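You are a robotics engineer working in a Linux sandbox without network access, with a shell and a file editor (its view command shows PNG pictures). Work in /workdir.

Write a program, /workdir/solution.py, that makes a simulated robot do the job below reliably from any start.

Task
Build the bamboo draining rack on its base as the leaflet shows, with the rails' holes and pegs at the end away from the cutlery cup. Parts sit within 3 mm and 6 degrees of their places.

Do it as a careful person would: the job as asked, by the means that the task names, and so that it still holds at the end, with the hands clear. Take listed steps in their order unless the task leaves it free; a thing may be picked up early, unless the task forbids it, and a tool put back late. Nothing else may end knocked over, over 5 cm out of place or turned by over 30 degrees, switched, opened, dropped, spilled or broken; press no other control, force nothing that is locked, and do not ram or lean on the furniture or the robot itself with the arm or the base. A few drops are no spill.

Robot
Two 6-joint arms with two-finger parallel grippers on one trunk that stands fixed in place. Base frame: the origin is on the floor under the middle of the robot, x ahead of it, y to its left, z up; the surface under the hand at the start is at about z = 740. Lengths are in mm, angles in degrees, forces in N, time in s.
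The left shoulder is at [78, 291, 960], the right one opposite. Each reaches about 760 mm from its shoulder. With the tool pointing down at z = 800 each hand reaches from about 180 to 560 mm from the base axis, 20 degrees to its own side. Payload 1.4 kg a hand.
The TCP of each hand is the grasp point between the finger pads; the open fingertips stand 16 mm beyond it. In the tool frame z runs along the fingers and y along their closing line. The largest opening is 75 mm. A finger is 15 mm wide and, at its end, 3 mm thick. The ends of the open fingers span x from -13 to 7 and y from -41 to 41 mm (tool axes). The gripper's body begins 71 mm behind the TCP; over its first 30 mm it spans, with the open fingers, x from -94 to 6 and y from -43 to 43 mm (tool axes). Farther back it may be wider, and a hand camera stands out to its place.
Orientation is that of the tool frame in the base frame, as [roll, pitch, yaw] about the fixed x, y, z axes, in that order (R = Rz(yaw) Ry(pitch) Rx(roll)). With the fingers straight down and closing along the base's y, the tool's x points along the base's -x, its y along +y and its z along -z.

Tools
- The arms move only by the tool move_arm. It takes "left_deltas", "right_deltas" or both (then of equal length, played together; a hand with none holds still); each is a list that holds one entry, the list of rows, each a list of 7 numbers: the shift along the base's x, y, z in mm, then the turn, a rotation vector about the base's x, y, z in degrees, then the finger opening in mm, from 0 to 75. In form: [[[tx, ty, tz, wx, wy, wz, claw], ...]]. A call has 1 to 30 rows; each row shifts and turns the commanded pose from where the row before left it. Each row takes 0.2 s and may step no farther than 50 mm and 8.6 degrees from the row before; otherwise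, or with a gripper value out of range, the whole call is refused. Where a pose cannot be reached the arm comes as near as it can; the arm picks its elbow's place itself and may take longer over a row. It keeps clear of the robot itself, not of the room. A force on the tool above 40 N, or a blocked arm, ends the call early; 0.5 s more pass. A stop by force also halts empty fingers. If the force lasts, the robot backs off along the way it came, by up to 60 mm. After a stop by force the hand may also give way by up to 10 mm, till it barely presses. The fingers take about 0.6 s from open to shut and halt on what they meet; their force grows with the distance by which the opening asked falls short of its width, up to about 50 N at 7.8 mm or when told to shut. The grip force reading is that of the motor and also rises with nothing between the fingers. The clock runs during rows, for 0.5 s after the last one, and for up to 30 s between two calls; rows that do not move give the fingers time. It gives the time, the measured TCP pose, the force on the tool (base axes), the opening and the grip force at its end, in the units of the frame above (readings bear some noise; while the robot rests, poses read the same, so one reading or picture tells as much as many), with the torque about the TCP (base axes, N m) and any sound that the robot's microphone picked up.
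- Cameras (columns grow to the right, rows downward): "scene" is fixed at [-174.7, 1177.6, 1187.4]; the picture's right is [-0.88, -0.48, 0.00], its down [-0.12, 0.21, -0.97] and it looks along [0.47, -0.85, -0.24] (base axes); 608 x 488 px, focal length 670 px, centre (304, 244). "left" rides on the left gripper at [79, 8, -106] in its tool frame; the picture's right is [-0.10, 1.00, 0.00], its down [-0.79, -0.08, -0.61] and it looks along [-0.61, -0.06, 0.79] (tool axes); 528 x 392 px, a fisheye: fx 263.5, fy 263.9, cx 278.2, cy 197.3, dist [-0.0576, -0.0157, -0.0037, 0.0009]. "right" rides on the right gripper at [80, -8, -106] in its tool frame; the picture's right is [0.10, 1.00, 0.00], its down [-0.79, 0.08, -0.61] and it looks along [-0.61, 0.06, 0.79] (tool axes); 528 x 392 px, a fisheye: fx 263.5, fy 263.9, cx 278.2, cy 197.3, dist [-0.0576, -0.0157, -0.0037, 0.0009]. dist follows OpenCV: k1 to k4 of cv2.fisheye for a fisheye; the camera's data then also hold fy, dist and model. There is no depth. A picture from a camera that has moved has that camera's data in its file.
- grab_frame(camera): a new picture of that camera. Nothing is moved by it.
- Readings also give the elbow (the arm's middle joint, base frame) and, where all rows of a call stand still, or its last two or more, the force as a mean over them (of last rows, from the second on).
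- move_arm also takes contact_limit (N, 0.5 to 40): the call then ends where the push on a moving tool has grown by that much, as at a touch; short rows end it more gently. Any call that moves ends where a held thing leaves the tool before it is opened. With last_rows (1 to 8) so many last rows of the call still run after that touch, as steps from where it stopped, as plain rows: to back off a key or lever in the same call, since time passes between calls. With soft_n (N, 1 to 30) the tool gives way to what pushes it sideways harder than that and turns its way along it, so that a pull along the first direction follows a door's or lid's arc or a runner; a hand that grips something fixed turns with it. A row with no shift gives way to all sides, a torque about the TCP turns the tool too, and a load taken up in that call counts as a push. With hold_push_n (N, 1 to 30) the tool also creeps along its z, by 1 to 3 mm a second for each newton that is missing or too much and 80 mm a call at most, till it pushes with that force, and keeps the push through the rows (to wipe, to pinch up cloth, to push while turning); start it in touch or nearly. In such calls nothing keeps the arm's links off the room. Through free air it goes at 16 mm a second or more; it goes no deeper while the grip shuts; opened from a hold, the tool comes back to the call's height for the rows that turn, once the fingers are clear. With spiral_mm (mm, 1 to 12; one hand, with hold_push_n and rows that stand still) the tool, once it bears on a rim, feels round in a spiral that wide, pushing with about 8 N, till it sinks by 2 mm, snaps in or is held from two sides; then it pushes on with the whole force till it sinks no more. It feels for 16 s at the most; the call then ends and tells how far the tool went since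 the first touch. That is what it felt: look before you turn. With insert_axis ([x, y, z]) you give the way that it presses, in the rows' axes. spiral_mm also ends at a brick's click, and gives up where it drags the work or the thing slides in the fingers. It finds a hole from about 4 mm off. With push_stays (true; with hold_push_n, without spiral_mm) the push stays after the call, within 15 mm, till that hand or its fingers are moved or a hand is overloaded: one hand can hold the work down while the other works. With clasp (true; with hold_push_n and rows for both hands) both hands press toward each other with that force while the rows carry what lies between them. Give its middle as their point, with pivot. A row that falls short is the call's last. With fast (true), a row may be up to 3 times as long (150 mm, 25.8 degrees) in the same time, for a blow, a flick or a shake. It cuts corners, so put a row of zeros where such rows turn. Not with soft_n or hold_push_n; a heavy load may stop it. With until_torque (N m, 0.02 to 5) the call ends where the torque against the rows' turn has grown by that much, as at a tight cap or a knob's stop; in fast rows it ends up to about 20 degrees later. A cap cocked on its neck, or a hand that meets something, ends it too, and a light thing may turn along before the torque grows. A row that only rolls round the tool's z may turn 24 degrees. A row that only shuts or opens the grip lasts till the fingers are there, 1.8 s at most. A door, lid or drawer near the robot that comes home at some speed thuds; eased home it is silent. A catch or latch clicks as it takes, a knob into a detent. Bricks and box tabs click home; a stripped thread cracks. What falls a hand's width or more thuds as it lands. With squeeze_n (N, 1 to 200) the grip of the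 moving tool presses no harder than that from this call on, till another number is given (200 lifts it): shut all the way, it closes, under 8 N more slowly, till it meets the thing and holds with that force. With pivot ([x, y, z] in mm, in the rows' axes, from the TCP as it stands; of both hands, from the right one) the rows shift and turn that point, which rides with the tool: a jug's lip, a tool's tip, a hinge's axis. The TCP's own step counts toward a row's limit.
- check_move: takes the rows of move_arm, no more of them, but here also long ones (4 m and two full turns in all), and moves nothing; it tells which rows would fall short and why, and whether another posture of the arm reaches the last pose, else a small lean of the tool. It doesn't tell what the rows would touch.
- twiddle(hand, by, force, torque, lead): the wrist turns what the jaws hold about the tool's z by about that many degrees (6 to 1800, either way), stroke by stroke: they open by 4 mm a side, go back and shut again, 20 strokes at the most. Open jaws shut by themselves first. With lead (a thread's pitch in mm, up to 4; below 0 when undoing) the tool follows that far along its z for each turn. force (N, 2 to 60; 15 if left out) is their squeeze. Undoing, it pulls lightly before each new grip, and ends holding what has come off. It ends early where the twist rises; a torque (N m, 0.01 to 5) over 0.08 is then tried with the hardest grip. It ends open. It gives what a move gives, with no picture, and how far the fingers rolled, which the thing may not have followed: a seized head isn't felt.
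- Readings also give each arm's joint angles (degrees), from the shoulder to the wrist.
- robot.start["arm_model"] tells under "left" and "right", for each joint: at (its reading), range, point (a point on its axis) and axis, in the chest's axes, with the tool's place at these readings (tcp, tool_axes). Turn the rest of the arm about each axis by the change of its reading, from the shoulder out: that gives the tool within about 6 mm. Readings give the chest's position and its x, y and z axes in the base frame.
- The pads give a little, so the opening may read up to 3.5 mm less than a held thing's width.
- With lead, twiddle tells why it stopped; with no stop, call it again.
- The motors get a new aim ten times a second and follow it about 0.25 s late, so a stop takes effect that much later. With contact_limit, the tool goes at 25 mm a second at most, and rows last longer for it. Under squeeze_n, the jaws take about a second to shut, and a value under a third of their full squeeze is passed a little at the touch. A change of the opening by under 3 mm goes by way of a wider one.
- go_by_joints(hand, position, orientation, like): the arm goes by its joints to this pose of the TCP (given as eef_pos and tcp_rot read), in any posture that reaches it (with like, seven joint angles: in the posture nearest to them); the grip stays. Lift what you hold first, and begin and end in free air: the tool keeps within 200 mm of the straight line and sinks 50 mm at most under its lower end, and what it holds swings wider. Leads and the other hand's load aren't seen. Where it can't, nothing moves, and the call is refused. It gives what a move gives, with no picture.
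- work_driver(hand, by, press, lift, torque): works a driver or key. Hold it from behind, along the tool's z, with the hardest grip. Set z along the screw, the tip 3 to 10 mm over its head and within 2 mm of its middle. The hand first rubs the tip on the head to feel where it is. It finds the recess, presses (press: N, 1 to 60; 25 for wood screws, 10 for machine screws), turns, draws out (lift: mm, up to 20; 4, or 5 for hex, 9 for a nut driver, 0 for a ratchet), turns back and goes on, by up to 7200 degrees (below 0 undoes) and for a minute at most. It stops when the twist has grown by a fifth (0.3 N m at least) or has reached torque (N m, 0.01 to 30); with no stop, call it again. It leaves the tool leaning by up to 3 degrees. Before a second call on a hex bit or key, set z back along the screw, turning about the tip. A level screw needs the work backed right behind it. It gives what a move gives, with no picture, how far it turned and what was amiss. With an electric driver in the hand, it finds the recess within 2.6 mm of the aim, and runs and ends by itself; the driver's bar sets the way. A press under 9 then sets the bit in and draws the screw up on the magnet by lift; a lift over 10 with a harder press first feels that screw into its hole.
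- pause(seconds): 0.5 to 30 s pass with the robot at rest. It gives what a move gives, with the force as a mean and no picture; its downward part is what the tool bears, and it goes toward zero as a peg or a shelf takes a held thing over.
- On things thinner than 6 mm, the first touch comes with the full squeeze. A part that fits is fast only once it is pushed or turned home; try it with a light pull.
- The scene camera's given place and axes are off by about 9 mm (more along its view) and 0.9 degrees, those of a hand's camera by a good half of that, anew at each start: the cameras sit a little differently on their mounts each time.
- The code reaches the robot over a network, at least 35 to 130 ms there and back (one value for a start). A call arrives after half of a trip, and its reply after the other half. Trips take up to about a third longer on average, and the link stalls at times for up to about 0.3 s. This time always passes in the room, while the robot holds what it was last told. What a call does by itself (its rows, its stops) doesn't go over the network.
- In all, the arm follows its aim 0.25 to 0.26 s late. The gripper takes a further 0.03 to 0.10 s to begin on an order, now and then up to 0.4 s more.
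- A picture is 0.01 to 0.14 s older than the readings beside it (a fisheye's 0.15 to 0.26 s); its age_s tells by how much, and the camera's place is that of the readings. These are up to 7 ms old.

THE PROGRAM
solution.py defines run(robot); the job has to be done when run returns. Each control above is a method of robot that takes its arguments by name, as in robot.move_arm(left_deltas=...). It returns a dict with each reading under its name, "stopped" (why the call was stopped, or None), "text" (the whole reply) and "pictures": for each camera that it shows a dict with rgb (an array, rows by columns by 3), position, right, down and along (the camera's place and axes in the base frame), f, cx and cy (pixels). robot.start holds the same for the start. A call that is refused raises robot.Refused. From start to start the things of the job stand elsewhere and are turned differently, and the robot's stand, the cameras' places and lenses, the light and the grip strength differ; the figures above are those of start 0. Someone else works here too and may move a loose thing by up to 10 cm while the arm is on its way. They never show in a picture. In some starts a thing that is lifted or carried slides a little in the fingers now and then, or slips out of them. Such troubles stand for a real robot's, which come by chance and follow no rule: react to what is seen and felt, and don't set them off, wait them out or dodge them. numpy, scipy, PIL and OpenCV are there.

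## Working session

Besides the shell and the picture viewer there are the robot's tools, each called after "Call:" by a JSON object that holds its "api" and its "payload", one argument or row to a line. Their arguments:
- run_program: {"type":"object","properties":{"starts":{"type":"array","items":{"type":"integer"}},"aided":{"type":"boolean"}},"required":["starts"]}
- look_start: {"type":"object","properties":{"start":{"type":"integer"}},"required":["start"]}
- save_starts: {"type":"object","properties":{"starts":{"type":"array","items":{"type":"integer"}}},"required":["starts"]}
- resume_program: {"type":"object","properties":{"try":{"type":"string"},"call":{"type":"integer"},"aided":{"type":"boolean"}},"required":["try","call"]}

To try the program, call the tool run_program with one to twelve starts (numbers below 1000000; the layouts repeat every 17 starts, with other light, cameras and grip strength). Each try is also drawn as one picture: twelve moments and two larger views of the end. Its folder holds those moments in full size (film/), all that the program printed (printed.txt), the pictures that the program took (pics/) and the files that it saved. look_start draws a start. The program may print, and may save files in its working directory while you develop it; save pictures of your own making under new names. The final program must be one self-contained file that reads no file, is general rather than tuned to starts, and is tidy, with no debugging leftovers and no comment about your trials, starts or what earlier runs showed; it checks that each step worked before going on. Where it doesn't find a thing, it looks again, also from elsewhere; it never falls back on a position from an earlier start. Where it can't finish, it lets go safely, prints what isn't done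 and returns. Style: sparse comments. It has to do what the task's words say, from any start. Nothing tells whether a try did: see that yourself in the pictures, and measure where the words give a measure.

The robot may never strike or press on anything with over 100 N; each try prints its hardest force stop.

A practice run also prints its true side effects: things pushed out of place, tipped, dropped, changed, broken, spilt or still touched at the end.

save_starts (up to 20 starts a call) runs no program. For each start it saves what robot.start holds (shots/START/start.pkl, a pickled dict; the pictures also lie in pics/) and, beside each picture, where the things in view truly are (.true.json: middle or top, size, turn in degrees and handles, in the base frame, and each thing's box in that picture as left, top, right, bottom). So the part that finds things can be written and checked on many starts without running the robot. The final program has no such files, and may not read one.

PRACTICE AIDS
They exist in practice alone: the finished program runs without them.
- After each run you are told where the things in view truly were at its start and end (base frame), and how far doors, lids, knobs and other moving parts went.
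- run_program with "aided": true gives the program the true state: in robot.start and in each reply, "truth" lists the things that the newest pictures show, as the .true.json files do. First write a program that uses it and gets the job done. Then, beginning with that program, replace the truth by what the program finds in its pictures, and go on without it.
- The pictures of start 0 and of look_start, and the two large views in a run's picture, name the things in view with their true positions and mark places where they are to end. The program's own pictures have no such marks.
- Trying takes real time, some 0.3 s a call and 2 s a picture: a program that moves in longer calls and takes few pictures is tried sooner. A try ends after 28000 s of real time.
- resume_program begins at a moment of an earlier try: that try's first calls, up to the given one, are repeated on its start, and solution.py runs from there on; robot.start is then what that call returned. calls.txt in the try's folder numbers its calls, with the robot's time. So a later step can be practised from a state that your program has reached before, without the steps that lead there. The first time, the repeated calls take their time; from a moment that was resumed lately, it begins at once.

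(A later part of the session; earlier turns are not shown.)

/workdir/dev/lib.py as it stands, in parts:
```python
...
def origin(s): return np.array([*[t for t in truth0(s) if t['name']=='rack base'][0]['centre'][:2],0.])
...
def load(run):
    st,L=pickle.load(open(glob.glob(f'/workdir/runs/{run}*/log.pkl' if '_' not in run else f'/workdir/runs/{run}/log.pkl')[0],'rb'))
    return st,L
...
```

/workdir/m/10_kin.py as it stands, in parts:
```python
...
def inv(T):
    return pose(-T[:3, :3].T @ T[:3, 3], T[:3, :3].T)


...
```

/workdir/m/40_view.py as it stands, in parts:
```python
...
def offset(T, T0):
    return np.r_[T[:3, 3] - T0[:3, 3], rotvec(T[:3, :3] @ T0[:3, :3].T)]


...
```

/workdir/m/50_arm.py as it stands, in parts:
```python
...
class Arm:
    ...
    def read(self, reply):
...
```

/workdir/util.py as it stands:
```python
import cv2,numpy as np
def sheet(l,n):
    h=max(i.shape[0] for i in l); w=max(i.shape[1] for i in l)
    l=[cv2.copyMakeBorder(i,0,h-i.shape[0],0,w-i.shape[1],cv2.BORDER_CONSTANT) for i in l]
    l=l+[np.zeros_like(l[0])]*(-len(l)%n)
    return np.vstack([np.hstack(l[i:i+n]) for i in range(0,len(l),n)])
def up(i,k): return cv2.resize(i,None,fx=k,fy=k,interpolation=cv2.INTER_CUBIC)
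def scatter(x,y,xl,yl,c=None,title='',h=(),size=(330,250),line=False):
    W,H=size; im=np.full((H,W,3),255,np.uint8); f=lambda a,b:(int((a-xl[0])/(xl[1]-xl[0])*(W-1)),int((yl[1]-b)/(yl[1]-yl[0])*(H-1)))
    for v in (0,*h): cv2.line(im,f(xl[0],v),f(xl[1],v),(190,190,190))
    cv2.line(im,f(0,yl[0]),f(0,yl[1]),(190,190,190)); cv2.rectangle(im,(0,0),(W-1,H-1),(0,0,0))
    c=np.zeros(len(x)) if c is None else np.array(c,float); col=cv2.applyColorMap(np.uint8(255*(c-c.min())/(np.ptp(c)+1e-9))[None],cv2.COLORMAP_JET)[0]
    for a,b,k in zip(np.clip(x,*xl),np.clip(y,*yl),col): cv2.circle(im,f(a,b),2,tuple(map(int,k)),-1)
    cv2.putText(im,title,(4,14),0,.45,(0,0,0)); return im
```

```bash
cd /workdir && cat m/40_view.py dev/hooks.py dev/full.py dev/lib.py dev/ed.py nt.sh
```

```text
# ---------------------------------------------------------------- pictures

def tones(rgb):
    """Log brightness, redness and yellowness."""
    v = np.log(np.maximum(rgb, 0) + np.float32(0.08 ** GAMMA)) / np.float32(GAMMA)
    r, g, b = v[..., 0], v[..., 1], v[..., 2]
    return np.stack([0.3 * r + 0.55 * g + 0.15 * b, r - g, g - b], -1)


def sample(image, u):
    flat = np.asarray(u, np.float32).reshape(-1, 2)
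    padded = np.zeros((-(-len(flat) // 1024) * 1024 or 1024, 2), np.float32)
    padded[:len(flat)] = flat
    out = cv2.remap(image, padded.reshape(-1, 1024, 2), None, cv2.INTER_LINEAR)
    return out.reshape(-1, *image.shape[2:])[:len(flat)].reshape(*np.shape(u)[:-1], *image.shape[2:])


class Lens:
    def __init__(self, pic):
        self.f = np.array([pic["f"], pic["fy"]])
        self.c = np.array([pic["cx"], pic["cy"]])
        self.k = np.array(pic["dist"], float)
        h, w = pic["rgb"].shape[:2]
        grid = np.stack(np.meshgrid(np.arange(w), np.arange(h)), -1)
        self.inside = self.rays(grid)[..., 2] > np.cos(np.radians(FIELD))

    def gain(self, t):
        k, t2 = self.k, t * t
        return 1 + t2 * (k[0] + t2 * (k[1] + t2 * (k[2] + t2 * k[3])))

    def project(self, X):
        r = np.hypot(X[..., 0], X[..., 1]) + 1e-9
        t = np.minimum(np.arctan2(r, X[..., 2]), 1.45)
        return X[..., :2] * (t * self.gain(t) / r)[..., None] * self.f + self.c

    def rays(self, u):
        m = (np.asarray(u, float) - self.c) / self.f
        d = np.linalg.norm(m, axis=-1) + 1e-9
        t = d
        for _ in range(20):
            t = np.minimum(d / self.gain(t), 1.45)
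        return np.concatenate([m * (np.sin(t) / d)[..., None], np.cos(t)[..., None]], -1)


class View:
    """One picture, and the pose T of its camera."""

    def __init__(self, rgb, lens, T, white):
        self.lens, self.T, self.doubt = lens, T, None
        self.rgb = cv2.GaussianBlur((rgb / white).astype(np.float32) ** GAMMA, (0, 0), 0.6)
        self.free = lens.inside.astype(np.uint8)

    def without(self, bodies):
        """The free part of the picture that these bodies don't cover."""
        free = self.free.copy()
        for body in bodies:
            X = apply(inv(self.T) @ body.T, body.shape.points)
            for k in np.unique(body.shape.solid[X[:, 2] > 0]):
                hull = cv2.convexHull(self.lens.project(X[(body.shape.solid == k) & (X[:, 2] > 0)]).astype(np.int32))
                cv2.fillConvexPoly(free, hull, 0)
                cv2.polylines(free, [hull], True, 0, 5)
        return free

    def balance(self):
        """Scale the colours so that the board is white."""
        u = self.pixels(plane(-160, 120, -360, 360, BOARD, 8.0))
        colours = sample(self.rgb, u)[self.sees(u)]
        light, red, yellow = tones(colours).T
        colours = colours[(light > -0.6) & (np.abs(red) < 0.06) & (np.abs(yellow) < 0.12)]
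        if len(colours) > 60:
            self.rgb /= np.median(colours[colours[:, 1] >= np.median(colours[:, 1])], 0)

    def pixels(self, P):
        return self.lens.project(apply(inv(self.T), P))

    def sees(self, u):
        return sample(self.free, u) > 0

    def outline(self, wanted, bodies):
        """The edge samples of the wanted bodies that should show, with the tones on both sides."""
        eye, parts = self.T[:3, 3], []
        for body in wanted:
            e, R = body.shape.edges, body.T[:3, :3]
            to_eye = (eye - body.T[:3, 3]) @ R - e[:, :3]
            f1, f2 = (to_eye * e[:, 6:9]).sum(1) > 0, (to_eye * e[:, 9:12]).sum(1) > 0
            crease = f1 & f2 & ((e[:, 6:9] * e[:, 9:12]).sum(1) < 0.88)
            m = ((f1 != f2) | crease) & self.sees(self.pixels(apply(body.T, e[:, :3])))
            parts.append(np.c_[e[m, :3], apply(body.T, e[m, :3]), e[m, 3:6] @ R.T, e[m, 12], crease[m],
                               np.full(m.sum(), bodies.index(body)), (e[m, 6:9] + e[m, 9:12]) @ R.T])
        e = np.vstack(parts)
        ray = e[:, 3:6] - eye
        dist = np.linalg.norm(ray, axis=1)
        ray /= dist[:, None]
        across = np.cross(e[:, 6:9], ray)
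        length = np.linalg.norm(across, axis=1) * e[:, 9] / dist * self.lens.f[0]
        across = unit(across)
        off = across * 1.6 / self.lens.f[0]
        hits = cast(bodies, eye, np.vstack([ray - off, ray + off, unit(e[:, 3:6] + 0.05 * e[:, 12:15] - eye)]))
        depth, who, paint, up = (a.reshape(3, -1)[:2] for a in hits)
        own = who == e[:, 11]
        ok = (hits[0].reshape(3, -1)[2] > dist - 1) & (own | (depth > 0.98 * dist)).all(0)
        ok &= np.where(e[:, 10] > 0, own.all(0), own.any(0))
        tone = TONE[paint] + SHADE[paint] * (1 - np.clip(up, 0, 1))[..., None]
        ok &= (paint[0] != paint[1]) | (np.abs(tone[0, :, 0] - tone[1, :, 0]) > 0.12)
        ok &= length > 0.25
        return dict(local=e[ok, :3], P=e[ok, 3:6], across=across[ok] * dist[ok, None], body=e[ok, 11].astype(int),
                    paint=paint[:, ok], tone=tone[:, ok], weight=np.minimum(length[ok] / 5.0, 1.0))

    def match(self, wanted, bodies, reach):
        """Add to each edge sample the likely edges of the picture, up to reach pixels to either side."""
        m = self.outline(wanted, bodies)
        u = self.pixels(m["P"])
        ray = unit(m["P"] - self.T[:3, 3])
        along = unit(self.pixels(m["P"] + 1e-3 * np.cross(ray, m["across"])) - u)
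        n = np.c_[-along[:, 1], along[:, 0]]
        n *= np.sign(((self.pixels(m["P"] + 1e-3 * m["across"]) - u) * n).sum(1))[:, None]
        step = 0.5 if reach < 7 else 1.0
        pad, one = int(2 / step), int(1 / step)
        s = np.arange(-int(reach / step) - pad, int(reach / step) + pad + 1) * step
        line = u[:, None] + s[:, None] * n[:, None]
        rgb = sum(sample(self.rgb, line + k * along[:, None]) for k in (-1.2, 0, 1.2)) / 3
        clear = self.sees(line)
        tone = tones(rgb)
        a, b = tone[:, :-2 * pad], tone[:, 2 * pad:]
        g = (rgb[:, 2 * one:] - rgb[:, :-2 * one])[:, pad - one - 1:len(s) - pad - one + 1]
        mean = unit(rgb[:, 2 * one:] + rgb[:, :-2 * one])[:, pad - one - 1:len(s) - pad - one + 1]
        power = (g * g).sum(-1)
        slope = np.sqrt(power + CHROMA * np.maximum(power - (g * mean).sum(-1) ** 2, 0))
        left, mid, right = slope[:, :-2], slope[:, 1:-1], slope[:, 2:]
        spread = SPREAD[m["paint"]][:, :, None]
        da, db = a - m["tone"][0][:, None], b - m["tone"][1][:, None]
        unknown = (m["paint"] == 0).any(0)[:, None]
        misfit = np.where(unknown, 0, np.minimum(((da - db)[..., 0] / 0.4) ** 2, 2))
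        for d, wide in zip((da, db), spread):
            shadow = np.minimum(d[..., :1], 0)
            misfit += (((d - shadow * SHADOW) / wide) ** 2).sum(-1)
        seen, expected = (a - b) * (1, 2.5, 1.5), ((m["tone"][0] - m["tone"][1]) * (1, 2.5, 1.5))[:, None]
        either = unknown | (np.linalg.norm(expected, axis=-1) < 0.2)
        contrast = np.maximum(np.linalg.norm(seen, axis=-1) * np.where(either, 1, 0.25), (seen * unit(expected)).sum(-1))
        like = np.exp(-0.25 * misfit) * np.clip((contrast - 0.05) / 0.2, 0, 1)
        like *= (mid > left) & (mid >= right) & clear[:, :-2 * pad] & clear[:, 2 * pad:]
        like *= mid > 0.6 * ndimage.maximum_filter1d(mid, 2 * int(2.5 / step) + 1, axis=1)
        place = s[pad:-pad] + step * np.clip(0.5 * (right - left) / np.maximum(2 * mid - left - right, 1e-9), -1, 1)
        best = np.argsort(-like, axis=1)[:, :3]
        m.update(view=self, bodies=bodies, n=n, like=np.take_along_axis(like, best, 1),
                 at=np.take_along_axis(place, best, 1) + (u * n).sum(1)[:, None])
        return m


def pull(m, sigma):
    """Per edge sample: its place, the pixels it has to move, the pixels it moves per mm, and the trust."""
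    view = m["view"]
    P = np.empty_like(m["local"])
    for k in np.unique(m["body"]):
        P[m["body"] == k] = apply(m["bodies"][k].T, m["local"][m["body"] == k])
    u = (view.pixels(P + np.vstack([np.zeros(3), 0.05 * np.eye(3)])[:, None]) * m["n"]).sum(-1)
    gap = m["at"] - u[0][:, None]
    w = m["like"] * np.exp(-0.5 * (gap / sigma) ** 2)
    total = w.sum(1)
    return P, (w * gap).sum(1) / (total + 1e-12), (u[1:] - u[0]).T / 0.05, total / (total + 0.08)


def nudged(T, d):
    return pose(T[:3, 3] + d[:3], rotmat(d[3:]) @ T[:3, :3])


def offset(T, T0):
    return np.r_[T[:3, 3] - T0[:3, 3], rotvec(T[:3, :3] @ T0[:3, :3].T)]


def lever(P, centre, slope):
    return np.c_[slope, np.radians(np.cross(P - centre, slope))]


def agreement(matches, body=None):
    """How much of the expected outline, of one body or of all, is found, and how much is expected."""
    found, expected = 0.0, 1e-9
    for m in matches:
        weight = m["weight"] * (m["body"] == m["bodies"].index(body) if body else 1)
        found, expected = found + pull(m, 1.0)[3] @ weight, expected + weight.sum()
    return found, expected


def align(movers, views, wanted, bodies, reach):
    """Move views and bodies, each within its doubt, till the wanted outlines lie on the pictures' edges."""
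    starts, stiffness = [mover.T for mover in movers], np.linalg.inv(block_diag(*(mover.doubt for mover in movers)))
    while True:
        matches = [view.match(wanted, bodies, reach) for view in views]
        for sigma in np.maximum(reach * np.array([0.45, 0.33, 0.25]), 1.0):
            H, b = stiffness.copy(), -stiffness @ np.hstack([offset(mover.T, T) for mover, T in zip(movers, starts)])
            for m in matches:
                P, miss, slope, trust = pull(m, sigma)
                J = np.hstack([lever(P, mover.T[:3, 3], slope) * (-1 if isinstance(mover, View) else
                                                                  m["body"][:, None] == bodies.index(mover))
                               for mover in movers])
                w = 0.5 * trust * m["weight"] / sigma
                H += J.T @ (J * w[:, None])
                b += J.T @ (w * miss)
            for mover, step in zip(movers, np.linalg.solve(H, b).reshape(-1, 6)):
                mover.T = nudged(mover.T, step)
        if reach <= 3:
            break
        reach = max(3, 0.5 * reach)
    doubt = np.linalg.inv(H)
    for k, mover in enumerate(movers):
        mover.doubt = doubt[6 * k:6 * k + 6, 6 * k:6 * k + 6]
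    return matches


def spread(*sigmas):
    return np.diag(np.square(sigmas).astype(float))


def whiteness(rgb):
    colours = rgb[::3, ::3].reshape(-1, 3).astype(float)
    least = colours.min(1)
    low, high = np.percentile(least, (90, 98))
    return np.median(colours[(least >= low) & (least <= high)], 0)


def plane(x0, x1, y0, y1, z, step):
    x, y = np.meshgrid(np.arange(x0, x1 + 1e-6, step), np.arange(y0, y1 + 1e-6, step))
    return np.stack([x, y, np.full_like(x, z)], -1)


def find_board(views):
    """Score and rough pose of the dark base on its white board."""
    grid = plane(-200, 1100, -860, 860, FLOOR, 8.0)
    maps, count = np.zeros((*grid.shape[:2], 2), np.float32), np.zeros(grid.shape[:2], np.float32)
    for view in views:
        u = view.pixels(grid)
        light, red, yellow = np.moveaxis(tones(sample(view.rgb, u)), -1, 0)
        dark = (red < -0.055) & (light < -0.15)
        white = (light > -0.35) & (np.abs(yellow) < 0.1) & ~dark
        maps += (np.stack([dark, white], -1) - 0.5) * view.sees(u)[..., None]
        count += view.sees(u)
    maps /= np.maximum(count, 1)[..., None]
    local, best = plane(-416, 416, -416, 416, 0, 8.0), (-np.inf, None)
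    for yaw in range(-60, 61, 3):
        base, board = ((np.abs(local @ rz(yaw) - s.middle) < s.half)[..., :2].all(-1)
                       for s in (FIXTURES["base"], FIXTURES["board"]))
        stencil = np.stack([2.0 * base, board & ~base], -1).astype(np.float32)
        _, score, _, (i, j) = cv2.minMaxLoc(cv2.matchTemplate(maps, stencil, cv2.TM_CCORR))
        if score / stencil.sum() > best[0]:
            best = score / stencil.sum(), pose((*(grid[j, i, :2] + 416), 0), rz(yaw))
    return best


import os as _os, pickle as _pickle, time as _time
np.set_printoptions(precision=2, suppress=True, linewidth=190)
cv2.setNumThreads(1)
LOG = []
class Spy:
    def __init__(self, robot):
        self.robot, self.start, self.Refused = robot, robot.start, robot.Refused
        self.last = robot.start; self.n = 0; self.truth = robot.start.get("truth")
    def __getattr__(self, name):
        def call(**k):
            r = getattr(self.robot, name)(**k)
            self.n += 1
            if name != "grab_frame": self.last = r
            else: self.truth = r.get("truth")
            if r.get("stopped"): print("STOP", self.n, r["stopped"])
            e = {a: b for a, b in r.items() if a != "pictures"}
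            if name == "grab_frame":
                p = dict(r["pictures"][k["camera"]]); p["rgb"] = cv2.imencode(".png", p["rgb"])[1]; e["pic"] = p
            LOG.append((name, k, e))
            return r
        return call
def dump(robot):
    st = dict(robot.start); st["pictures"] = {h: dict(p) for h, p in st.get("pictures", {}).items()}
    _pickle.dump((st, LOG), open("log.pkl", "wb"))
    print("cpu %.0f s, sim %.0f s, calls %d" % (_time.process_time(), robot.last["time"], robot.n))
_look = Cell.look
def _spylook(self, arm):
    v = _look(self, arm)
    LOG[-1][2].update(T=v.T, hand=arm.hand, white=arm.white, fit=v.fit, gfit=getattr(v, "grip_fit", None), tcp=arm.tcp(), width=arm.width,
                      bodies=[(b.kind, b.T, b is arm.held) for b in self.fixtures + self.parts])
    if v.fit < .3: print("weak view", len(LOG), round(v.fit, 2))
    return v
Cell.look = _spylook
_play = Arm.play
def _spyplay(self, path, *a, **k):
    t0 = self.tcp()
    r = _play(self, path, *a, **k)
    if len(path): LOG[-1][2].update(hand=self.hand, t0=t0, want=self.stand() @ fk(self.hand, path[-1]), got=self.tcp())
    return r
Arm.play = _spyplay
def save(cell, robot):
    arms = [{k: v for k, v in a.__dict__.items() if k not in ("robot", "held", "lens", "grasp")} for a in cell.arms]
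    parts = [(p.kind, p.T, p.doubt, p.place and p.place.name) for p in cell.parts]
    _pickle.dump((arms, parts, cell.base.T, cell.base.doubt), open("state%d.pkl" % robot.n, "wb"))
def restore(cell, path):
    arms, parts, cell.base.T, cell.base.doubt = _pickle.load(open(path, "rb"))
    for a, d in zip(cell.arms, arms): a.__dict__.update(d)
    for kind, T, doubt, name in parts:
        cell.parts.append(Body(kind, SHAPES[kind], T, doubt)); cell.parts[-1].place = next((p for p in PLACES if p.name == name), None)
_step = Builder.step
def _spystep(self, *a):
    robot = self.arms[0].robot; save(self, robot); note("\n@%d %.0fs" % (robot.n, robot.last["time"]))
    return _step(self, *a)
Builder.step = _spystep
NOTES = open("notes.txt", "w")
def note(*a):
    print(*[x.round(1) if isinstance(x, np.ndarray) else round(float(x), 2) if isinstance(x, (float, np.floating)) else x for x in a], end=" ", file=NOTES, flush=True)
def _wrap(cls, name, after=None, before=None):
    f = getattr(cls, name)
    def g(self, *a, **k):
        if before: before(self, *a)
        r = f(self, *a, **k)
        if after: after(self, r, *a)
        return r
    setattr(cls, name, g)
def _desc(h):
    T = h.T @ h.grasp.T; return '%s t%d y%d' % (h.arm.hand[0], np.degrees(np.arctan2(-T[2, 0], -T[2, 2])), np.degrees(np.arctan2(-T[0, 1], T[1, 1])))
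_wrap(Planner, "choose", lambda s, r, *a: r[2] and note(r[1].name, r[2][0].grasp.width, ">".join(map(_desc, r[2]))))
_wrap(Cell, "examine", lambda s, r, pl, v: s.parts and s.parts[-1].kind == pl.kind and np.linalg.norm(offset(s.parts[-1].T, s.seat(pl))[:3]) < 25 and note("EX", r, s.parts[-1].fit[0], offset(s.parts[-1].T, s.seat(pl))))
_wrap(Cell, "take_stock", lambda s, r, *a: note("stock", len(a[0]), "missing", [k for k in SHAPES if s.missing(k)]))
_G = {}
def _g1(s, r, arm, view):
    d = offset(inv(_G[0] @ inv(arm.grip)), np.eye(4))
    if np.abs(d).max() > 2 or view.grip_fit < .35: note("GRIP", len(LOG), d, view.grip_fit)
_wrap(Cell, "find_grip", _g1, lambda s, arm, view: _G.update({0: arm.grip}))
_follow = Arm.follow
def _spyfollow(self, path, speed=.8, *a, **k):
    _follow(self, path, speed, *a, **k)
    if speed == .05: note("*")
Arm.follow = _spyfollow
_tinit = Trouble.__init__
def _spytrouble(self, *a): _tinit(self, *a); note("\nTROUBLE", len(LOG), *a)
Trouble.__init__ = _spytrouble
def run(robot):
    robot = Spy(robot)
    try:
        b = Builder(robot); b.build(); b.leave()
        note("\nOPEN:", [p.name for p in b.open_places()])
    except Exception:
        import traceback; note(traceback.format_exc()[-700:]); print("exception")
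    finally:
        dump(robot)
import os,glob,sys,pickle,time,json
os.environ['OPENBLAS_NUM_THREADS']='1'
sys.path.insert(0,'/workdir')
for f in sorted(glob.glob('/workdir/m/*.py')): exec(compile(open(f).read(),f,'exec'))
from util import *
cv2.setNumThreads(1)
np.set_printoptions(precision=2,suppress=True,linewidth=190)
def campose(p):
    R=np.c_[p['right'],p['down'],p['along']]; u,_,v=np.linalg.svd(R); return pose(p['position'],u@v)
def rd(r,h): return pose(r[h+'_eef_pos'],Rotation.from_euler('xyz',r[h+'_tcp_rot'],degrees=True).as_matrix())
KIND={'bamboo end piece':'end piece','drilled bamboo rail':'rail','brown peg':'peg','cutlery cup':'cup','cup divider':'divider'}
def truth0(s):
    d={}
    for f in glob.glob(f'/workdir/shots/{s%17}/pics/*.true.json'):
        j=json.load(open(f)); j=j if isinstance(j,list) else j.get('things',j)
        for t in j: d[(t['name'],tuple(t.get('centre',t.get('middle',[0]))))]=t
    return list(d.values())
def origin(s): return np.array([*[t for t in truth0(s) if t['name']=='rack base'][0]['centre'][:2],0.])
class Fake:
    Refused=ValueError
    def __init__(s,st): s.start=st; s.T={h:rd(st,h) for h in HANDS}; s.r=dict(st); s.q={h:ik(h,s.T[h]) for h in HANDS}
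    def move_arm(s,**k):
        for h in HANDS:
            for r in k.get(h+'_deltas',[[]])[0]:
                assert np.linalg.norm(r[:3])<50 and np.linalg.norm(r[3:6])<8.6
                s.T[h]=nudged(s.T[h],np.array(r[:6])); q=ik(h,s.T[h]); s.q[h]=np.clip(s.q[h],q-STICTION,q+STICTION); T=fk(h,s.q[h])
                s.r.update({h+'_eef_pos':T[:3,3],h+'_tcp_rot':Rotation.from_matrix(T[:3,:3]).as_euler('xyz',True),h+'_gripper_width':r[6],'stopped':None,'time':s.r['time']+.2})
        s.r['time']+=.6
        return dict(s.r)
    def grab_frame(s,camera): return s.start
def img(v): return np.clip(v.rgb[...,::-1]**(1/GAMMA)*210,0,255).astype(np.uint8)
def show(v,m,k=2):
    im=up(img(v),k).copy()
    P,r,g,w=pull(m,1)
    for u,a in zip((v.pixels(P)+.5)*k-.5,w): cv2.circle(im,(int(round(u[0]*16)),int(round(u[1]*16))),14,(0,255,0) if a>.5 else (0,0,255),-1,cv2.LINE_AA,4)
    return im
def load(run):
    st,L=pickle.load(open(glob.glob(f'/workdir/runs/{run}*/log.pkl' if '_' not in run else f'/workdir/runs/{run}/log.pkl')[0],'rb'))
    return st,L
def rgbof(e): return cv2.imdecode(e['pic']['rgb'],1)
_LENS=[]
def survey(s,run='008'):
    st,L=load(f'{run}_start{s}'); V=[]
    for n,k,e in L:
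        if 'T' in e:
            if not _LENS: _LENS.append(Lens(st['pictures']['left']))
            v=View(rgbof(e),Lens(st['pictures'][e['hand']]) if abs(e['pic']['f']-_LENS[0].f[0])>.01 else _LENS[0],e['T'],e['white']); v.free=e['free']; v.balance(); V.append(v)
    B=[]
    for t in truth0(s):
        if t['name'] in KIND:
            k=KIND[t['name']]; B.append(Body(k,SHAPES[k],pose((*(t['centre']-origin(s))[:2],np.mean(t['foot_top_z'])),rz(t['yaw'])@rx(90 if t['tilt']>80 else 0)))); B[-1].tilt=t['tilt']
    return V,B
FIX=[Body(k,s,np.eye(4)) for k,s in FIXTURES.items()]
def frame(st,e):
    """View and bodies of a logged look."""
    lens=Lens({**e['pic'],'rgb':rgbof(e)}); v=View(rgbof(e),lens,e['T'],e['white'])
    v.free=v.without(gripper(e['tcp'],e['width'])[:3]); v.balance()
    B=[Body(k,{**SHAPES,**FIXTURES}[k],T) for k,T,h in e['bodies']]
    return v,B
def sub(f,a,b):
    s=open(f).read(); assert a in s,(f,a); open(f,'w').write(s.replace(a,b))
def between(f,a,b,new):
    s=open(f).read(); i=s.index(a); j=s.index(b,i) if b else len(s); open(f,'w').write(s[:i]+new+s[j:])
#!/bin/sh
for d in runs/$1*; do echo; echo "== $d"; sed -E 's/ +/ /g; s/\[ /[/g; s/ \]/]/g; s/-?0\. /0 /g' $d/notes.txt | cut -c1-${2:-260}; done
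```

```bash
cd /workdir && cat tr.py mv.py t14.py vw.py; ./nt.sh 011; python mv.py 011_start9 20 62
```

```text
# tr.py RUN a b : held part, estimate against truth
exec(open('dev/lib.py').read())
st,L=load(sys.argv[1]); o=origin(int(sys.argv[1].split('start')[1]))
for i in range(int(sys.argv[2]),min(len(L),int(sys.argv[3]))+1):
    n,k,e=L[i-1]
    if 'T' not in e: continue
    kind,T,h=min(e['bodies'][5:],key=lambda b:np.linalg.norm(b[1][:3,3]-e['tcp'][:3,3])-1000*b[2])
    ts=[t for t in e['truth'] if KIND.get(t['name'])==kind]
    t=min(ts,key=lambda t:np.linalg.norm(t['centre']-o-T[:3,3])) if ts else None
    print(i,kind[:3],'H'*h,T[:3,3].round(1),'up',np.degrees(T[:2,2]).round(1),'| true',t and (t['centre']-o,t['tilt'],t['foot_top_z']),'%.2f'%(e['gfit'] or 0))
exec(open('dev/lib.py').read())
st,L=load(sys.argv[1]); C={h:rd(st,h) for h in HANDS}; Q={h:ik(h,C[h]) for h in HANDS}
for i,(n,k,e) in enumerate(L[:int(sys.argv[3])]):
    if n!='move_arm': continue
    h='left' if 'left_deltas' in k else 'right'
    for r in k[h+'_deltas'][0]: C[h]=nudged(C[h],np.array(r[:6]))
    q=ik(h,rd(e,h))
    if i+1>=int(sys.argv[2]): print(i+1,h[0],len(k[h+'_deltas'][0]),*([offset(e['want'],e['t0'])[:3].round(),offset(e['got'],e['want'])[:3].round(1)] if 'want' in e else []),*([(ik(h,C[h])-q)[1:4],(q-Q[h])[1:4]] if len(sys.argv)>4 else []),e[h+'_gripper_width'],e['stopped'] or '')
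    Q[h]=q
    if e['stopped']: C[h]=rd(e,h)
exec(open('dev/lib.py').read())
from scipy.optimize import minimize
def jac(h,q):
    T,P,A=chain(h,q); return np.vstack([np.radians(np.cross(A,T[:3,3]-P)).T,A.T])
def data(run):
    st,L=load(run); C={h:rd(st,h) for h in HANDS}; Q={h:ik(h,C[h]) for h in HANDS}; D={h:[] for h in HANDS}
    for i,(n,k,e) in enumerate(L[:260]):
        if n!='move_arm': continue
        h='left' if 'left_deltas' in k else 'right'; cs=[]
        for r in k[h+'_deltas'][0]: C[h]=nudged(C[h],np.array(r[:6])); cs.append(ik(h,C[h]))
        q=ik(h,rd(e,h))
        free='want' in e and (L[min(i+1,len(L)-1)][0]=='grab_frame' and (run!='010' or offset(e['want'],e['t0'])[2]>0 or len(cs)<6) or np.linalg.norm(offset(e['want'],e['t0'])[:3])>30)
        if free: D[h].append((np.array(cs),Q[h],q,np.linalg.inv(jac(h,q)),i+1,h))
        Q[h]=q
    return D
R={(r,h):d for r in sys.argv[1:] for h,d in data(r).items()}
SS=np.array([.26,.88,.54,.58,.43,.4])
def run(p,X,show=None):
    sl,ln,walk,jn,cn,rn,cd,rd_=np.exp(p); w=np.array([.5,1,1,1,.6,.6])
    x=np.zeros(6); P=None; ll=0; ql=X[0][1]; res=[]
    for cs,q0,q,Ji,i,h in X:
        k=np.exp(-np.linalg.norm(q-ql)/ln-walk); ql=q; P0=np.diag((sl*w)**2)+Ji@spread(cd,cd,cd,rd_,rd_,rd_)@Ji.T; x=k*x; P=P0 if P is None else k*k*P+(1-k*k)*P0
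        g=q0.copy(); s=np.sign(q-q0)*(np.abs(q-q0)>.15); c=(cs*s).max(0)*s
        for row in cs:
            n=np.clip(g,row-x-SS,row-x+SS); s=np.where(n!=g,np.sign(n-g),s); c=np.where(n!=g,row,c); g=n
        ok=s!=0
        if ok.any():
            H=np.eye(6)[ok]; S=H@(P+np.diag((jn*w)**2)+Ji@spread(cn,cn,cn,rn,rn,rn)@Ji.T)@H.T; r=(c-q-s*SS-x)[ok]; K=P@H.T@np.linalg.inv(S); x=x+K@r; P=P-K@S@K.T; ll+=r@np.linalg.solve(S,r)+np.linalg.slogdet(S)[1]
        res.append(np.linalg.solve(Ji,q-g))
    if show and len(X)>10: print(show,len(X),'mean',np.mean(res,0),'rms',np.sqrt(np.mean(np.square(res),0)))
    return ll
r=minimize(lambda p:sum(run(p,X) for X in R.values()),np.log([.15,60,.02,.1,.7,.1,.5,.1]),method='Nelder-Mead',options=dict(maxfev=500)); print('sl,ln,walk,jn,cn,rn,cd,rd',np.exp(r.x).round(3).tolist())
for k,X in R.items(): run(r.x,X,k)
# vw.py RUN [-k zoom] [-c crop] [-n] [-r raw] calls...   (call numbers of looks; negative = from the end)
exec(open('dev/lib.py').read())
import argparse
ap=argparse.ArgumentParser(); ap.add_argument('run'); ap.add_argument('calls',nargs='*',type=int); ap.add_argument('-k',type=float,default=1); ap.add_argument('-c',type=int,default=0); ap.add_argument('-n',type=int,default=2); ap.add_argument('-r',action='store_true'); ap.add_argument('-y',type=int,default=215)
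a=ap.parse_args(); st,L=load(a.run); looks=[i+1 for i,(n,k,e) in enumerate(L) if 'T' in e]
if not a.calls: print(' '.join('%d%s:%.2f%s'%(i,L[i-1][2]['hand'][0],L[i-1][2]['fit'],'/%.2f'%L[i-1][2]['gfit'] if L[i-1][2]['gfit'] else '') for i in looks)); sys.exit()
ims=[]
for c in a.calls:
    c=looks[c] if c<0 else min(i for i in looks if i>=c); e=L[c-1][2]; v,B=frame(st,e)
    im=up(img(v),a.k) if a.r else show(v,v.match(B,B,3),a.k)
    if a.c: im=im[max(0,int((a.y-a.c)*a.k)):int((a.y+a.c)*a.k),int((278-a.c)*a.k):int((278+a.c)*a.k)].copy()
    cv2.putText(im,str(c),(4,16),0,.6,(0,255,255),2); ims.append(im)
cv2.imwrite('v/a.png',sheet(ims,min(a.n,len(ims))))

== runs/011_start0
stock 8 missing ['peg'] 
@24 26s left end piece 12 l t20 y0>l t20 y0 * * * * * * * * * * GRIP 56 [-0.1 0 0 -0.1 0.5 -0.] 0.32 * * GRIP 60 [0 0 0.2 -0.1 0.6 0.] 0.31 * * 
TROUBLE 63 the left end piece doesn't go in stock 4 missing ['peg'] GRIP 80 [0 -0.1 5.6 0.2 -2.2 -0.3] 0.46 stock 12 missing [] 

== runs/011_start12
stock 8 missing [] 
@24 26s right end piece 62.4 r t0 y89>r t0 y89 * EX True 0.77 [0.3 0.1 0 0 0 -0.] 

== runs/011_start3
stock 8 missing [] 
@24 24s right end piece 12 r t0 y105>r t0 y0 GRIP 32 [2.2 -0.2 -2. -0.2 0.2 -0.3] 0.63 GRIP 34 [0.5 0 0.9 0 -0.1 0.1] 0.26 GRIP 36 [0.1 0 0.5 0 -0.1 0.1] 0.29 * EX True 0.41 [0.8 0.3 0 0 0 -0.1] 

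== runs/011_start9
stock 8 missing [] 
@24 25s right end piece 12 r t9 y59>r t10 y0 * * * * * * * * * * GRIP 55 [0 0 -0.4 0 3.2 -0.1] 0.33 * * GRIP 59 [-0.4 0 -0.2 0 0.8 0.2] 0.34 * * 
TROUBLE 62 the right end piece doesn't go in stock 4 missing [] 
21 r 7 [137.  -9.  -6.] [-0.8  1.3 -2.2] 0.0 
23 r 7 [ 12. 129. -10.] [ 0.2 -0.9 -1.8] 0.0 
25 r 12 [-218.  260.  -97.] [-0.5 -2.7 -8.2] 32.1 
27 r 8 [ -0.   3. -31.] [ 0.4 -0.2  0.3] 32.1 
29 r 2 11.3 
30 r 6 [-0.  0. 35.] [-0.6 -1.3 -2.3] 11.3 
32 r 18 [154. -76.  -1.] [-1.1  2.6 -0.6] 11.3 
34 r 5 [  0.  -2. -10.] [-0.8  0.4 -1.1] 11.3 
36 r 9 [  1.  -1. -11.] [-2.   0.8  5.1] 11.3 
37 r 11 [ 2. -1. -7.] [-1.1  0.2  6.6] 11.3 
38 r 4 [ 1. -0.  5.] [-2.5 -0.8 -2.4] 11.3 
40 r 9 [ 2.  0. -9.] [-0.5  0.7  6.5] 11.3 
41 r 10 [ 1. -0. -7.] [-1.7  0.1  6.7] 11.3 
42 r 4 [ 1. -1.  5.] [-0.6 -0.3 -2. ] 11.3 
44 r 9 [ -0.  -0. -10.] [-0.6  1.8  6.5] 11.3 
45 r 11 [ 2. -2. -7.] [-1.6  2.4  6.9] 11.3 
46 r 4 [ 1. -2.  5.] [-1.   0.1 -1.2] 11.3 
48 r 9 [  0.   1. -11.] [-0.7 -0.1  6.8] 11.3 
49 r 10 [ 0. -2. -7.] [0.4 1.6 6.1] 11.3 
50 r 4 [ 0. -1.  5.] [-0.8  0.1 -2.2] 11.3 
52 r 10 [  2.   0. -10.] [-2.3  1.8  5.7] 11.3 
53 r 10 [-0. -2. -7.] [0.6 0.4 5. ] 11.3 
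54 r 4 [ 1. -1.  5.] [-1.7 -0.2 -3. ] 11.3 
56 r 16 [ 2. -1. -9.] [-2.5  1.6  8.3] 11.3 
57 r 11 [ 2.  1. -6.] [-3.7  0.7  6.4] 11.3 
58 r 5 [ 3. -2.  6.] [-2.1 -0.  -4.5] 11.3 
60 r 11 [ 0. -1. -8.] [-1.9  2.5  7.4] 11.3 
61 r 12 [ 5. -2. -7.] [-1.9  0.8  6.8] 11.3 
62 r 5 [-0. -0. 19.] [-0.3 -0.6 -1.8] 11.3 
```

```bash
cd /workdir && python tr.py 011_start9 25 62; python tr.py 011_start0 25 64; python vw.py 011_start9 33 35 39 55 -k 1.5
```

```text
26 end  [-154.5  -46.1  774.5] up [-0.1  0.1] | true (array([-154.,  -47.,  774.]), 0, [752.0, 797.0]) 0.00
28 end  [-154.2  -46.   774.5] up [-0.1  0. ] | true (array([-154.,  -47.,  774.]), 0, [752.0, 797.0]) 0.00
31 end H [-154.4  -47.7  806. ] up [-0.3 -0.3] | true (array([-154.,  -49.,  807.]), 0, [785.0, 830.0]) 0.62
33 end H [  -0.2 -123.1  805.6] up [-0.2  0.3] | true (array([  -1., -124.,  806.]), 1, [783.0, 829.0]) 0.43
35 end H [  -1.1 -124.3  794.5] up [0.2 0.3] | true (array([  -2., -125.,  795.]), 1, [771.0, 819.0]) 0.36
39 end H [  -2.7 -125.5  790.6] up [0.4 0.3] | true (array([  -4., -126.,  791.]), 2, [767.0, 815.0]) 0.39
43 end H [  -0.7 -124.8  790.8] up [0.2 0.1] | true (array([  -2., -125.,  791.]), 1, [767.0, 815.0]) 0.37
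47 end H [  -1.  -124.8  791.5] up [0.5 0.1] | true (array([  -2., -126.,  792.]), 2, [767.0, 817.0]) 0.35
51 end H [  -1.1 -124.8  789.8] up [0.9 0. ] | true (array([  -2., -126.,  791.]), 2, [765.0, 816.0]) 0.38
55 end H [  -3.  -124.8  786.8] up [ 3.5 -0.2] | true (array([  -4., -125.,  788.]), 4, [760.0, 815.0]) 0.33
59 end H [  -2.2 -124.6  787.8] up [ 1.2 -0. ] | true (array([  -3., -125.,  788.]), 2, [763.0, 814.0]) 0.34
27 end  [ -86.3 -224.2  774.4] up [-0.1  0.1] | true (array([ -86., -224.,  774.]), 0, [752.0, 797.0]) 0.00
29 end  [ -86.2 -224.2  774.5] up [-0.1  0.1] | true (array([ -86., -224.,  774.]), 0, [752.0, 797.0]) 0.00
32 end H [ -87.  -221.1  804.7] up [ 0.4 -0.5] | true (array([ -87., -221.,  804.]), 1, [781.0, 828.0]) 0.66
34 end H [ -2.4 125.8 802.1] up [ 0.7 -0.8] | true (array([ -3., 125., 802.]), 1, [778.0, 826.0]) 0.49
36 end H [ -3.3 125.4 793.1] up [ 1.  -0.4] | true (array([ -5., 125., 794.]), 1, [770.0, 818.0]) 0.40
40 end H [ -2.7 125.  790.6] up [ 0.7 -0.1] | true (array([ -4., 125., 791.]), 1, [767.0, 815.0]) 0.38
44 end H [ -4.2 125.8 789.1] up [ 1.4 -0.1] | true (array([ -6., 125., 790.]), 2, [765.0, 814.0]) 0.39
48 end H [ -1.4 125.1 790.5] up [ 0.7 -0. ] | true (array([ -2., 125., 791.]), 1, [767.0, 815.0]) 0.39
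52 end H [ -4.6 126.1 790. ] up [ 1.3 -0.1] | true (array([ -6., 125., 790.]), 2, [765.0, 815.0]) 0.36
56 end H [ -1.7 125.4 790.7] up [0.9 0. ] | true (array([ -3., 125., 791.]), 2, [766.0, 816.0]) 0.32
60 end H [ -3.  124.9 788.1] up [ 1.3 -0.1] | true (array([ -5., 125., 789.]), 2, [763.0, 814.0]) 0.31
```

View /workdir/v/a.png

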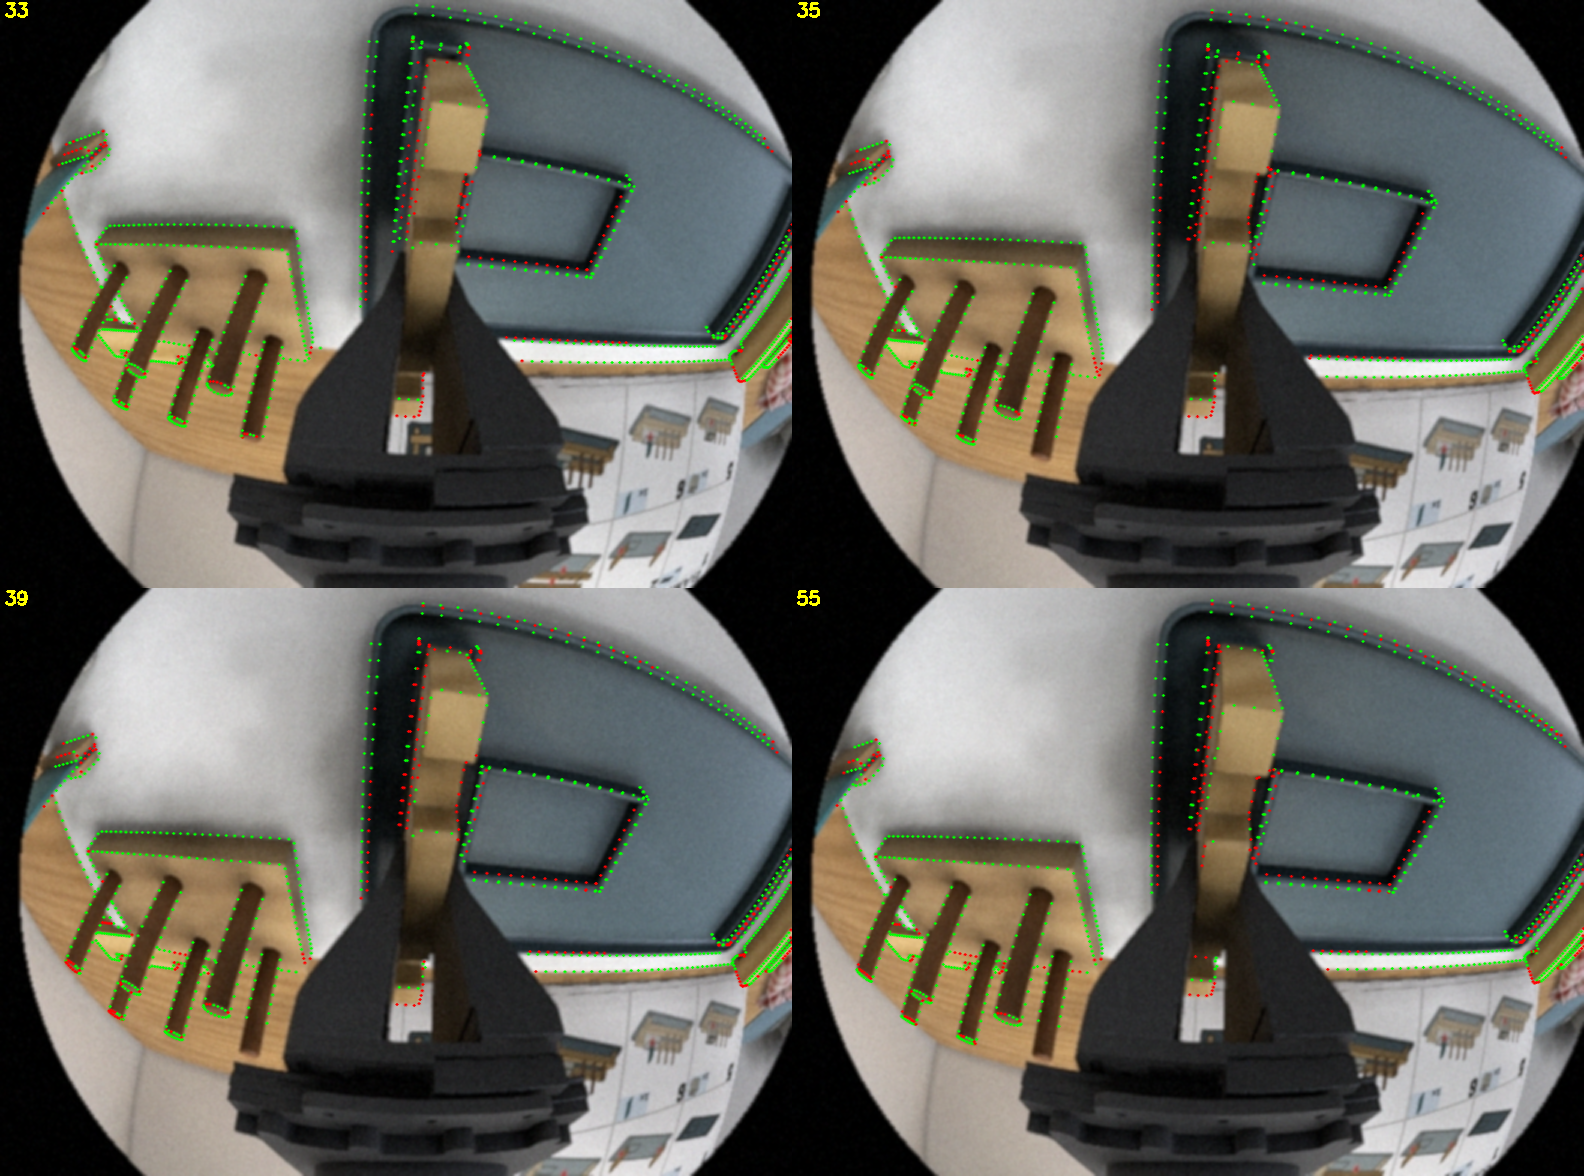

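```bash
cd /workdir && cat > t16.py <<'E'
exec(open('dev/lib.py').read())
for r in ('011_start9','011_start0','011_start3','011_start12'):
    st,L=load(r); o=origin(int(r.split('start')[1]))
    print(r,o)
    for i,(n,k,e) in enumerate(L):
        if 'T' in e and i>20 and i%3==0:
            T=e['bodies'][0][1]; t=[t for t in e['truth'] if t['name']=='rack base']
            print(i+1,offset(T,np.eye(4))[[0,1,5]].round(1),t and ((t[0]['centre']-o)[:2],t[0]['yaw']),end='; ')
    print()
st,L=load('010'); e=[e for n,k,e in L if 'T' in e][-1]
for t in e['truth'][:4]: print(t)
print({t['name'] for t in e['truth']})
E
python t16.py
```

```text
011_start9 [474.  65.   0.]
22 [ 0.1 -0.  -0.1] (array([0., 0.]), -90.0); 28 [ 0.6  0.2 -0.2] (array([0., 0.]), -90.0); 31 [ 0.7 -0.1 -0.2] (array([0., 0.]), -90.0); 43 [-0.2  0.2 -0. ] (array([0., 0.]), -90.0); 55 [-0.3  0.2 -0. ] (array([0., 0.]), -90.0); 67 [-0.1  0.1 -0.1] (array([0., 0.]), -90.0); 70 [-0.3  0.1 -0. ] (array([0., 0.]), -90.0); 
011_start0 [474. 115.   0.]
22 [ 0.1 -0.2 -0.2] (array([0., 0.]), -90.0); 34 [ 0.2  0.5 -0.1] (array([0., 0.]), -90.0); 40 [ 0.5  0.4 -0.1] (array([0., 0.]), -90.0); 52 [ 0.2  1.  -0. ] (array([0., 0.]), -90.0); 73 [-0.7  0.4 -0.1] (array([0., 0.]), -90.0); 76 [-0.5  0.  -0.1] (array([0., 0.]), -90.0); 85 [-0.  -0.2 -0.1] (array([0., 0.]), -90.0); 91 [ 0.2  0.1 -0.1] (array([0., 0.]), -90.0); 
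011_start3 [424.  65.   0.]
22 [-0.1 -0.3 -0.1] (array([0., 0.]), -90.0); 28 [-0.2  0.  -0. ] (array([0., 0.]), -90.0); 34 [-0.2 -0.  -0. ] (array([0., 0.]), -90.0); 
011_start12 [474.  15.   0.]
22 [ 0.1 -0.1 -0.1] []; 28 [ 0.3 -0.1  0. ] (array([0., 0.]), -90.0); 37 [0.1 0.1 0. ] (array([0., 0.]), -90.0); 43 [ 0.4  0.6 -0. ] (array([0., 0.]), -90.0); 
{'name': 'bamboo end piece', 'centre': [425.0, 143.0, 778.0], 'size': [140.0, 12.0, 45.0], 'yaw': -180.0, 'tilt': 0, 'foot_top_z': [756.0, 801.0]}
{'name': 'drilled bamboo rail', 'centre': [383.0, 17.0, 797.0], 'size': [280.0, 20.0, 32.0], 'yaw': -90.0, 'tilt': 0, 'foot_top_z': [781.0, 813.0]}
{'name': 'brown peg', 'centre': [467.0, 108.0, 837.0], 'size': [12.0, 12.0, 85.0], 'yaw': 121.0, 'tilt': 0, 'foot_top_z': [795.0, 880.0]}
{'name': 'brown peg', 'centre': [420.0, -16.0, 791.0], 'size': [12.0, 12.0, 85.0], 'yaw': -157.0, 'tilt': 138, 'foot_top_z': [754.0, 828.0]}
{'bamboo end piece', 'rack base', 'cup divider', 'rack leaflet', 'drilled bamboo rail', 'brown peg', 'white parts board', 'red napkin', 'cutlery cup'}
```

```bash
cd /workdir && cat > t16.py <<'E'
exec(open('dev/lib.py').read())
for r in ('011_start9','011_start0'):
    st,L=load(r); o=origin(int(r.split('start')[1]))
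    for i,(n,k,e) in enumerate(L[:48]):
        if 'T' in e and i>24:
            H=[T for k,T,h in e['bodies'] if h]
            print(i+1,'jump',offset(e['tcp'],L[i-1][2]['got']).round(1), H and (inv(e['tcp'])@H[0])[:3,3].round(1), round(e['fit'],2))
E
python t16.py;  python vw.py 011_start0 36 -k 3
```

```text
26 jump [ 1.4 -0.3 -1.9 -0.3 -0.  -0.2] [] 0.64
28 jump [ 0.9 -0.4 -0.7  0.  -0.1 -0. ] [] 0.6
31 jump [-1.   0.1 -0.1 -0.1  0.1  0.2] [ 0.6  0.1 12.4] 0.61
33 jump [ 0.5 -0.6  0.7  0.3  0.1  0.1] [ 0.3  0.  12.4] 0.69
35 jump [-0.1  0.1  0.1  0.   0.1  0.1] [ 0.3  0.1 12.5] 0.66
39 jump [-0.1  0.1 -0.2  0.   0.   0.1] [ 0.1  0.2 12.6] 0.65
43 jump [ 0.   0.4  0.1  0.1 -0.   0. ] [ 0.1  0.3 12.6] 0.66
47 jump [ 0.2 -0.1  0.1  0.  -0.   0. ] [ 0.   0.3 12.6] 0.64
27 jump [ 1.   1.1 -2.   0.4  0.3 -0.1] [] 0.61
29 jump [ 1.2 -0.3  0.6 -0.2 -0.1 -0. ] [] 0.6
32 jump [-0.7  0.  -0.   0.   0.1 -0. ] [-2.   0.1  3. ] 0.59
34 jump [ 0.   0.3 -1.5  0.   0.2 -0.1] [-2.   0.1  3.1] 0.57
36 jump [-0.1 -0.1 -0.1 -0.  -0.  -0. ] [-1.9  0.1  3.1] 0.55
40 jump [-0.6  0.  -0.3  0.   0.1 -0. ] [-1.9  0.1  3.1] 0.56
44 jump [ 0.2 -0.   0.1  0.  -0.1 -0. ] [-2.   0.1  3.1] 0.55
48 jump [ 0.3  0.   0.1 -0.  -0.1  0. ] [-2.1  0.2  3. ] 0.57
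```

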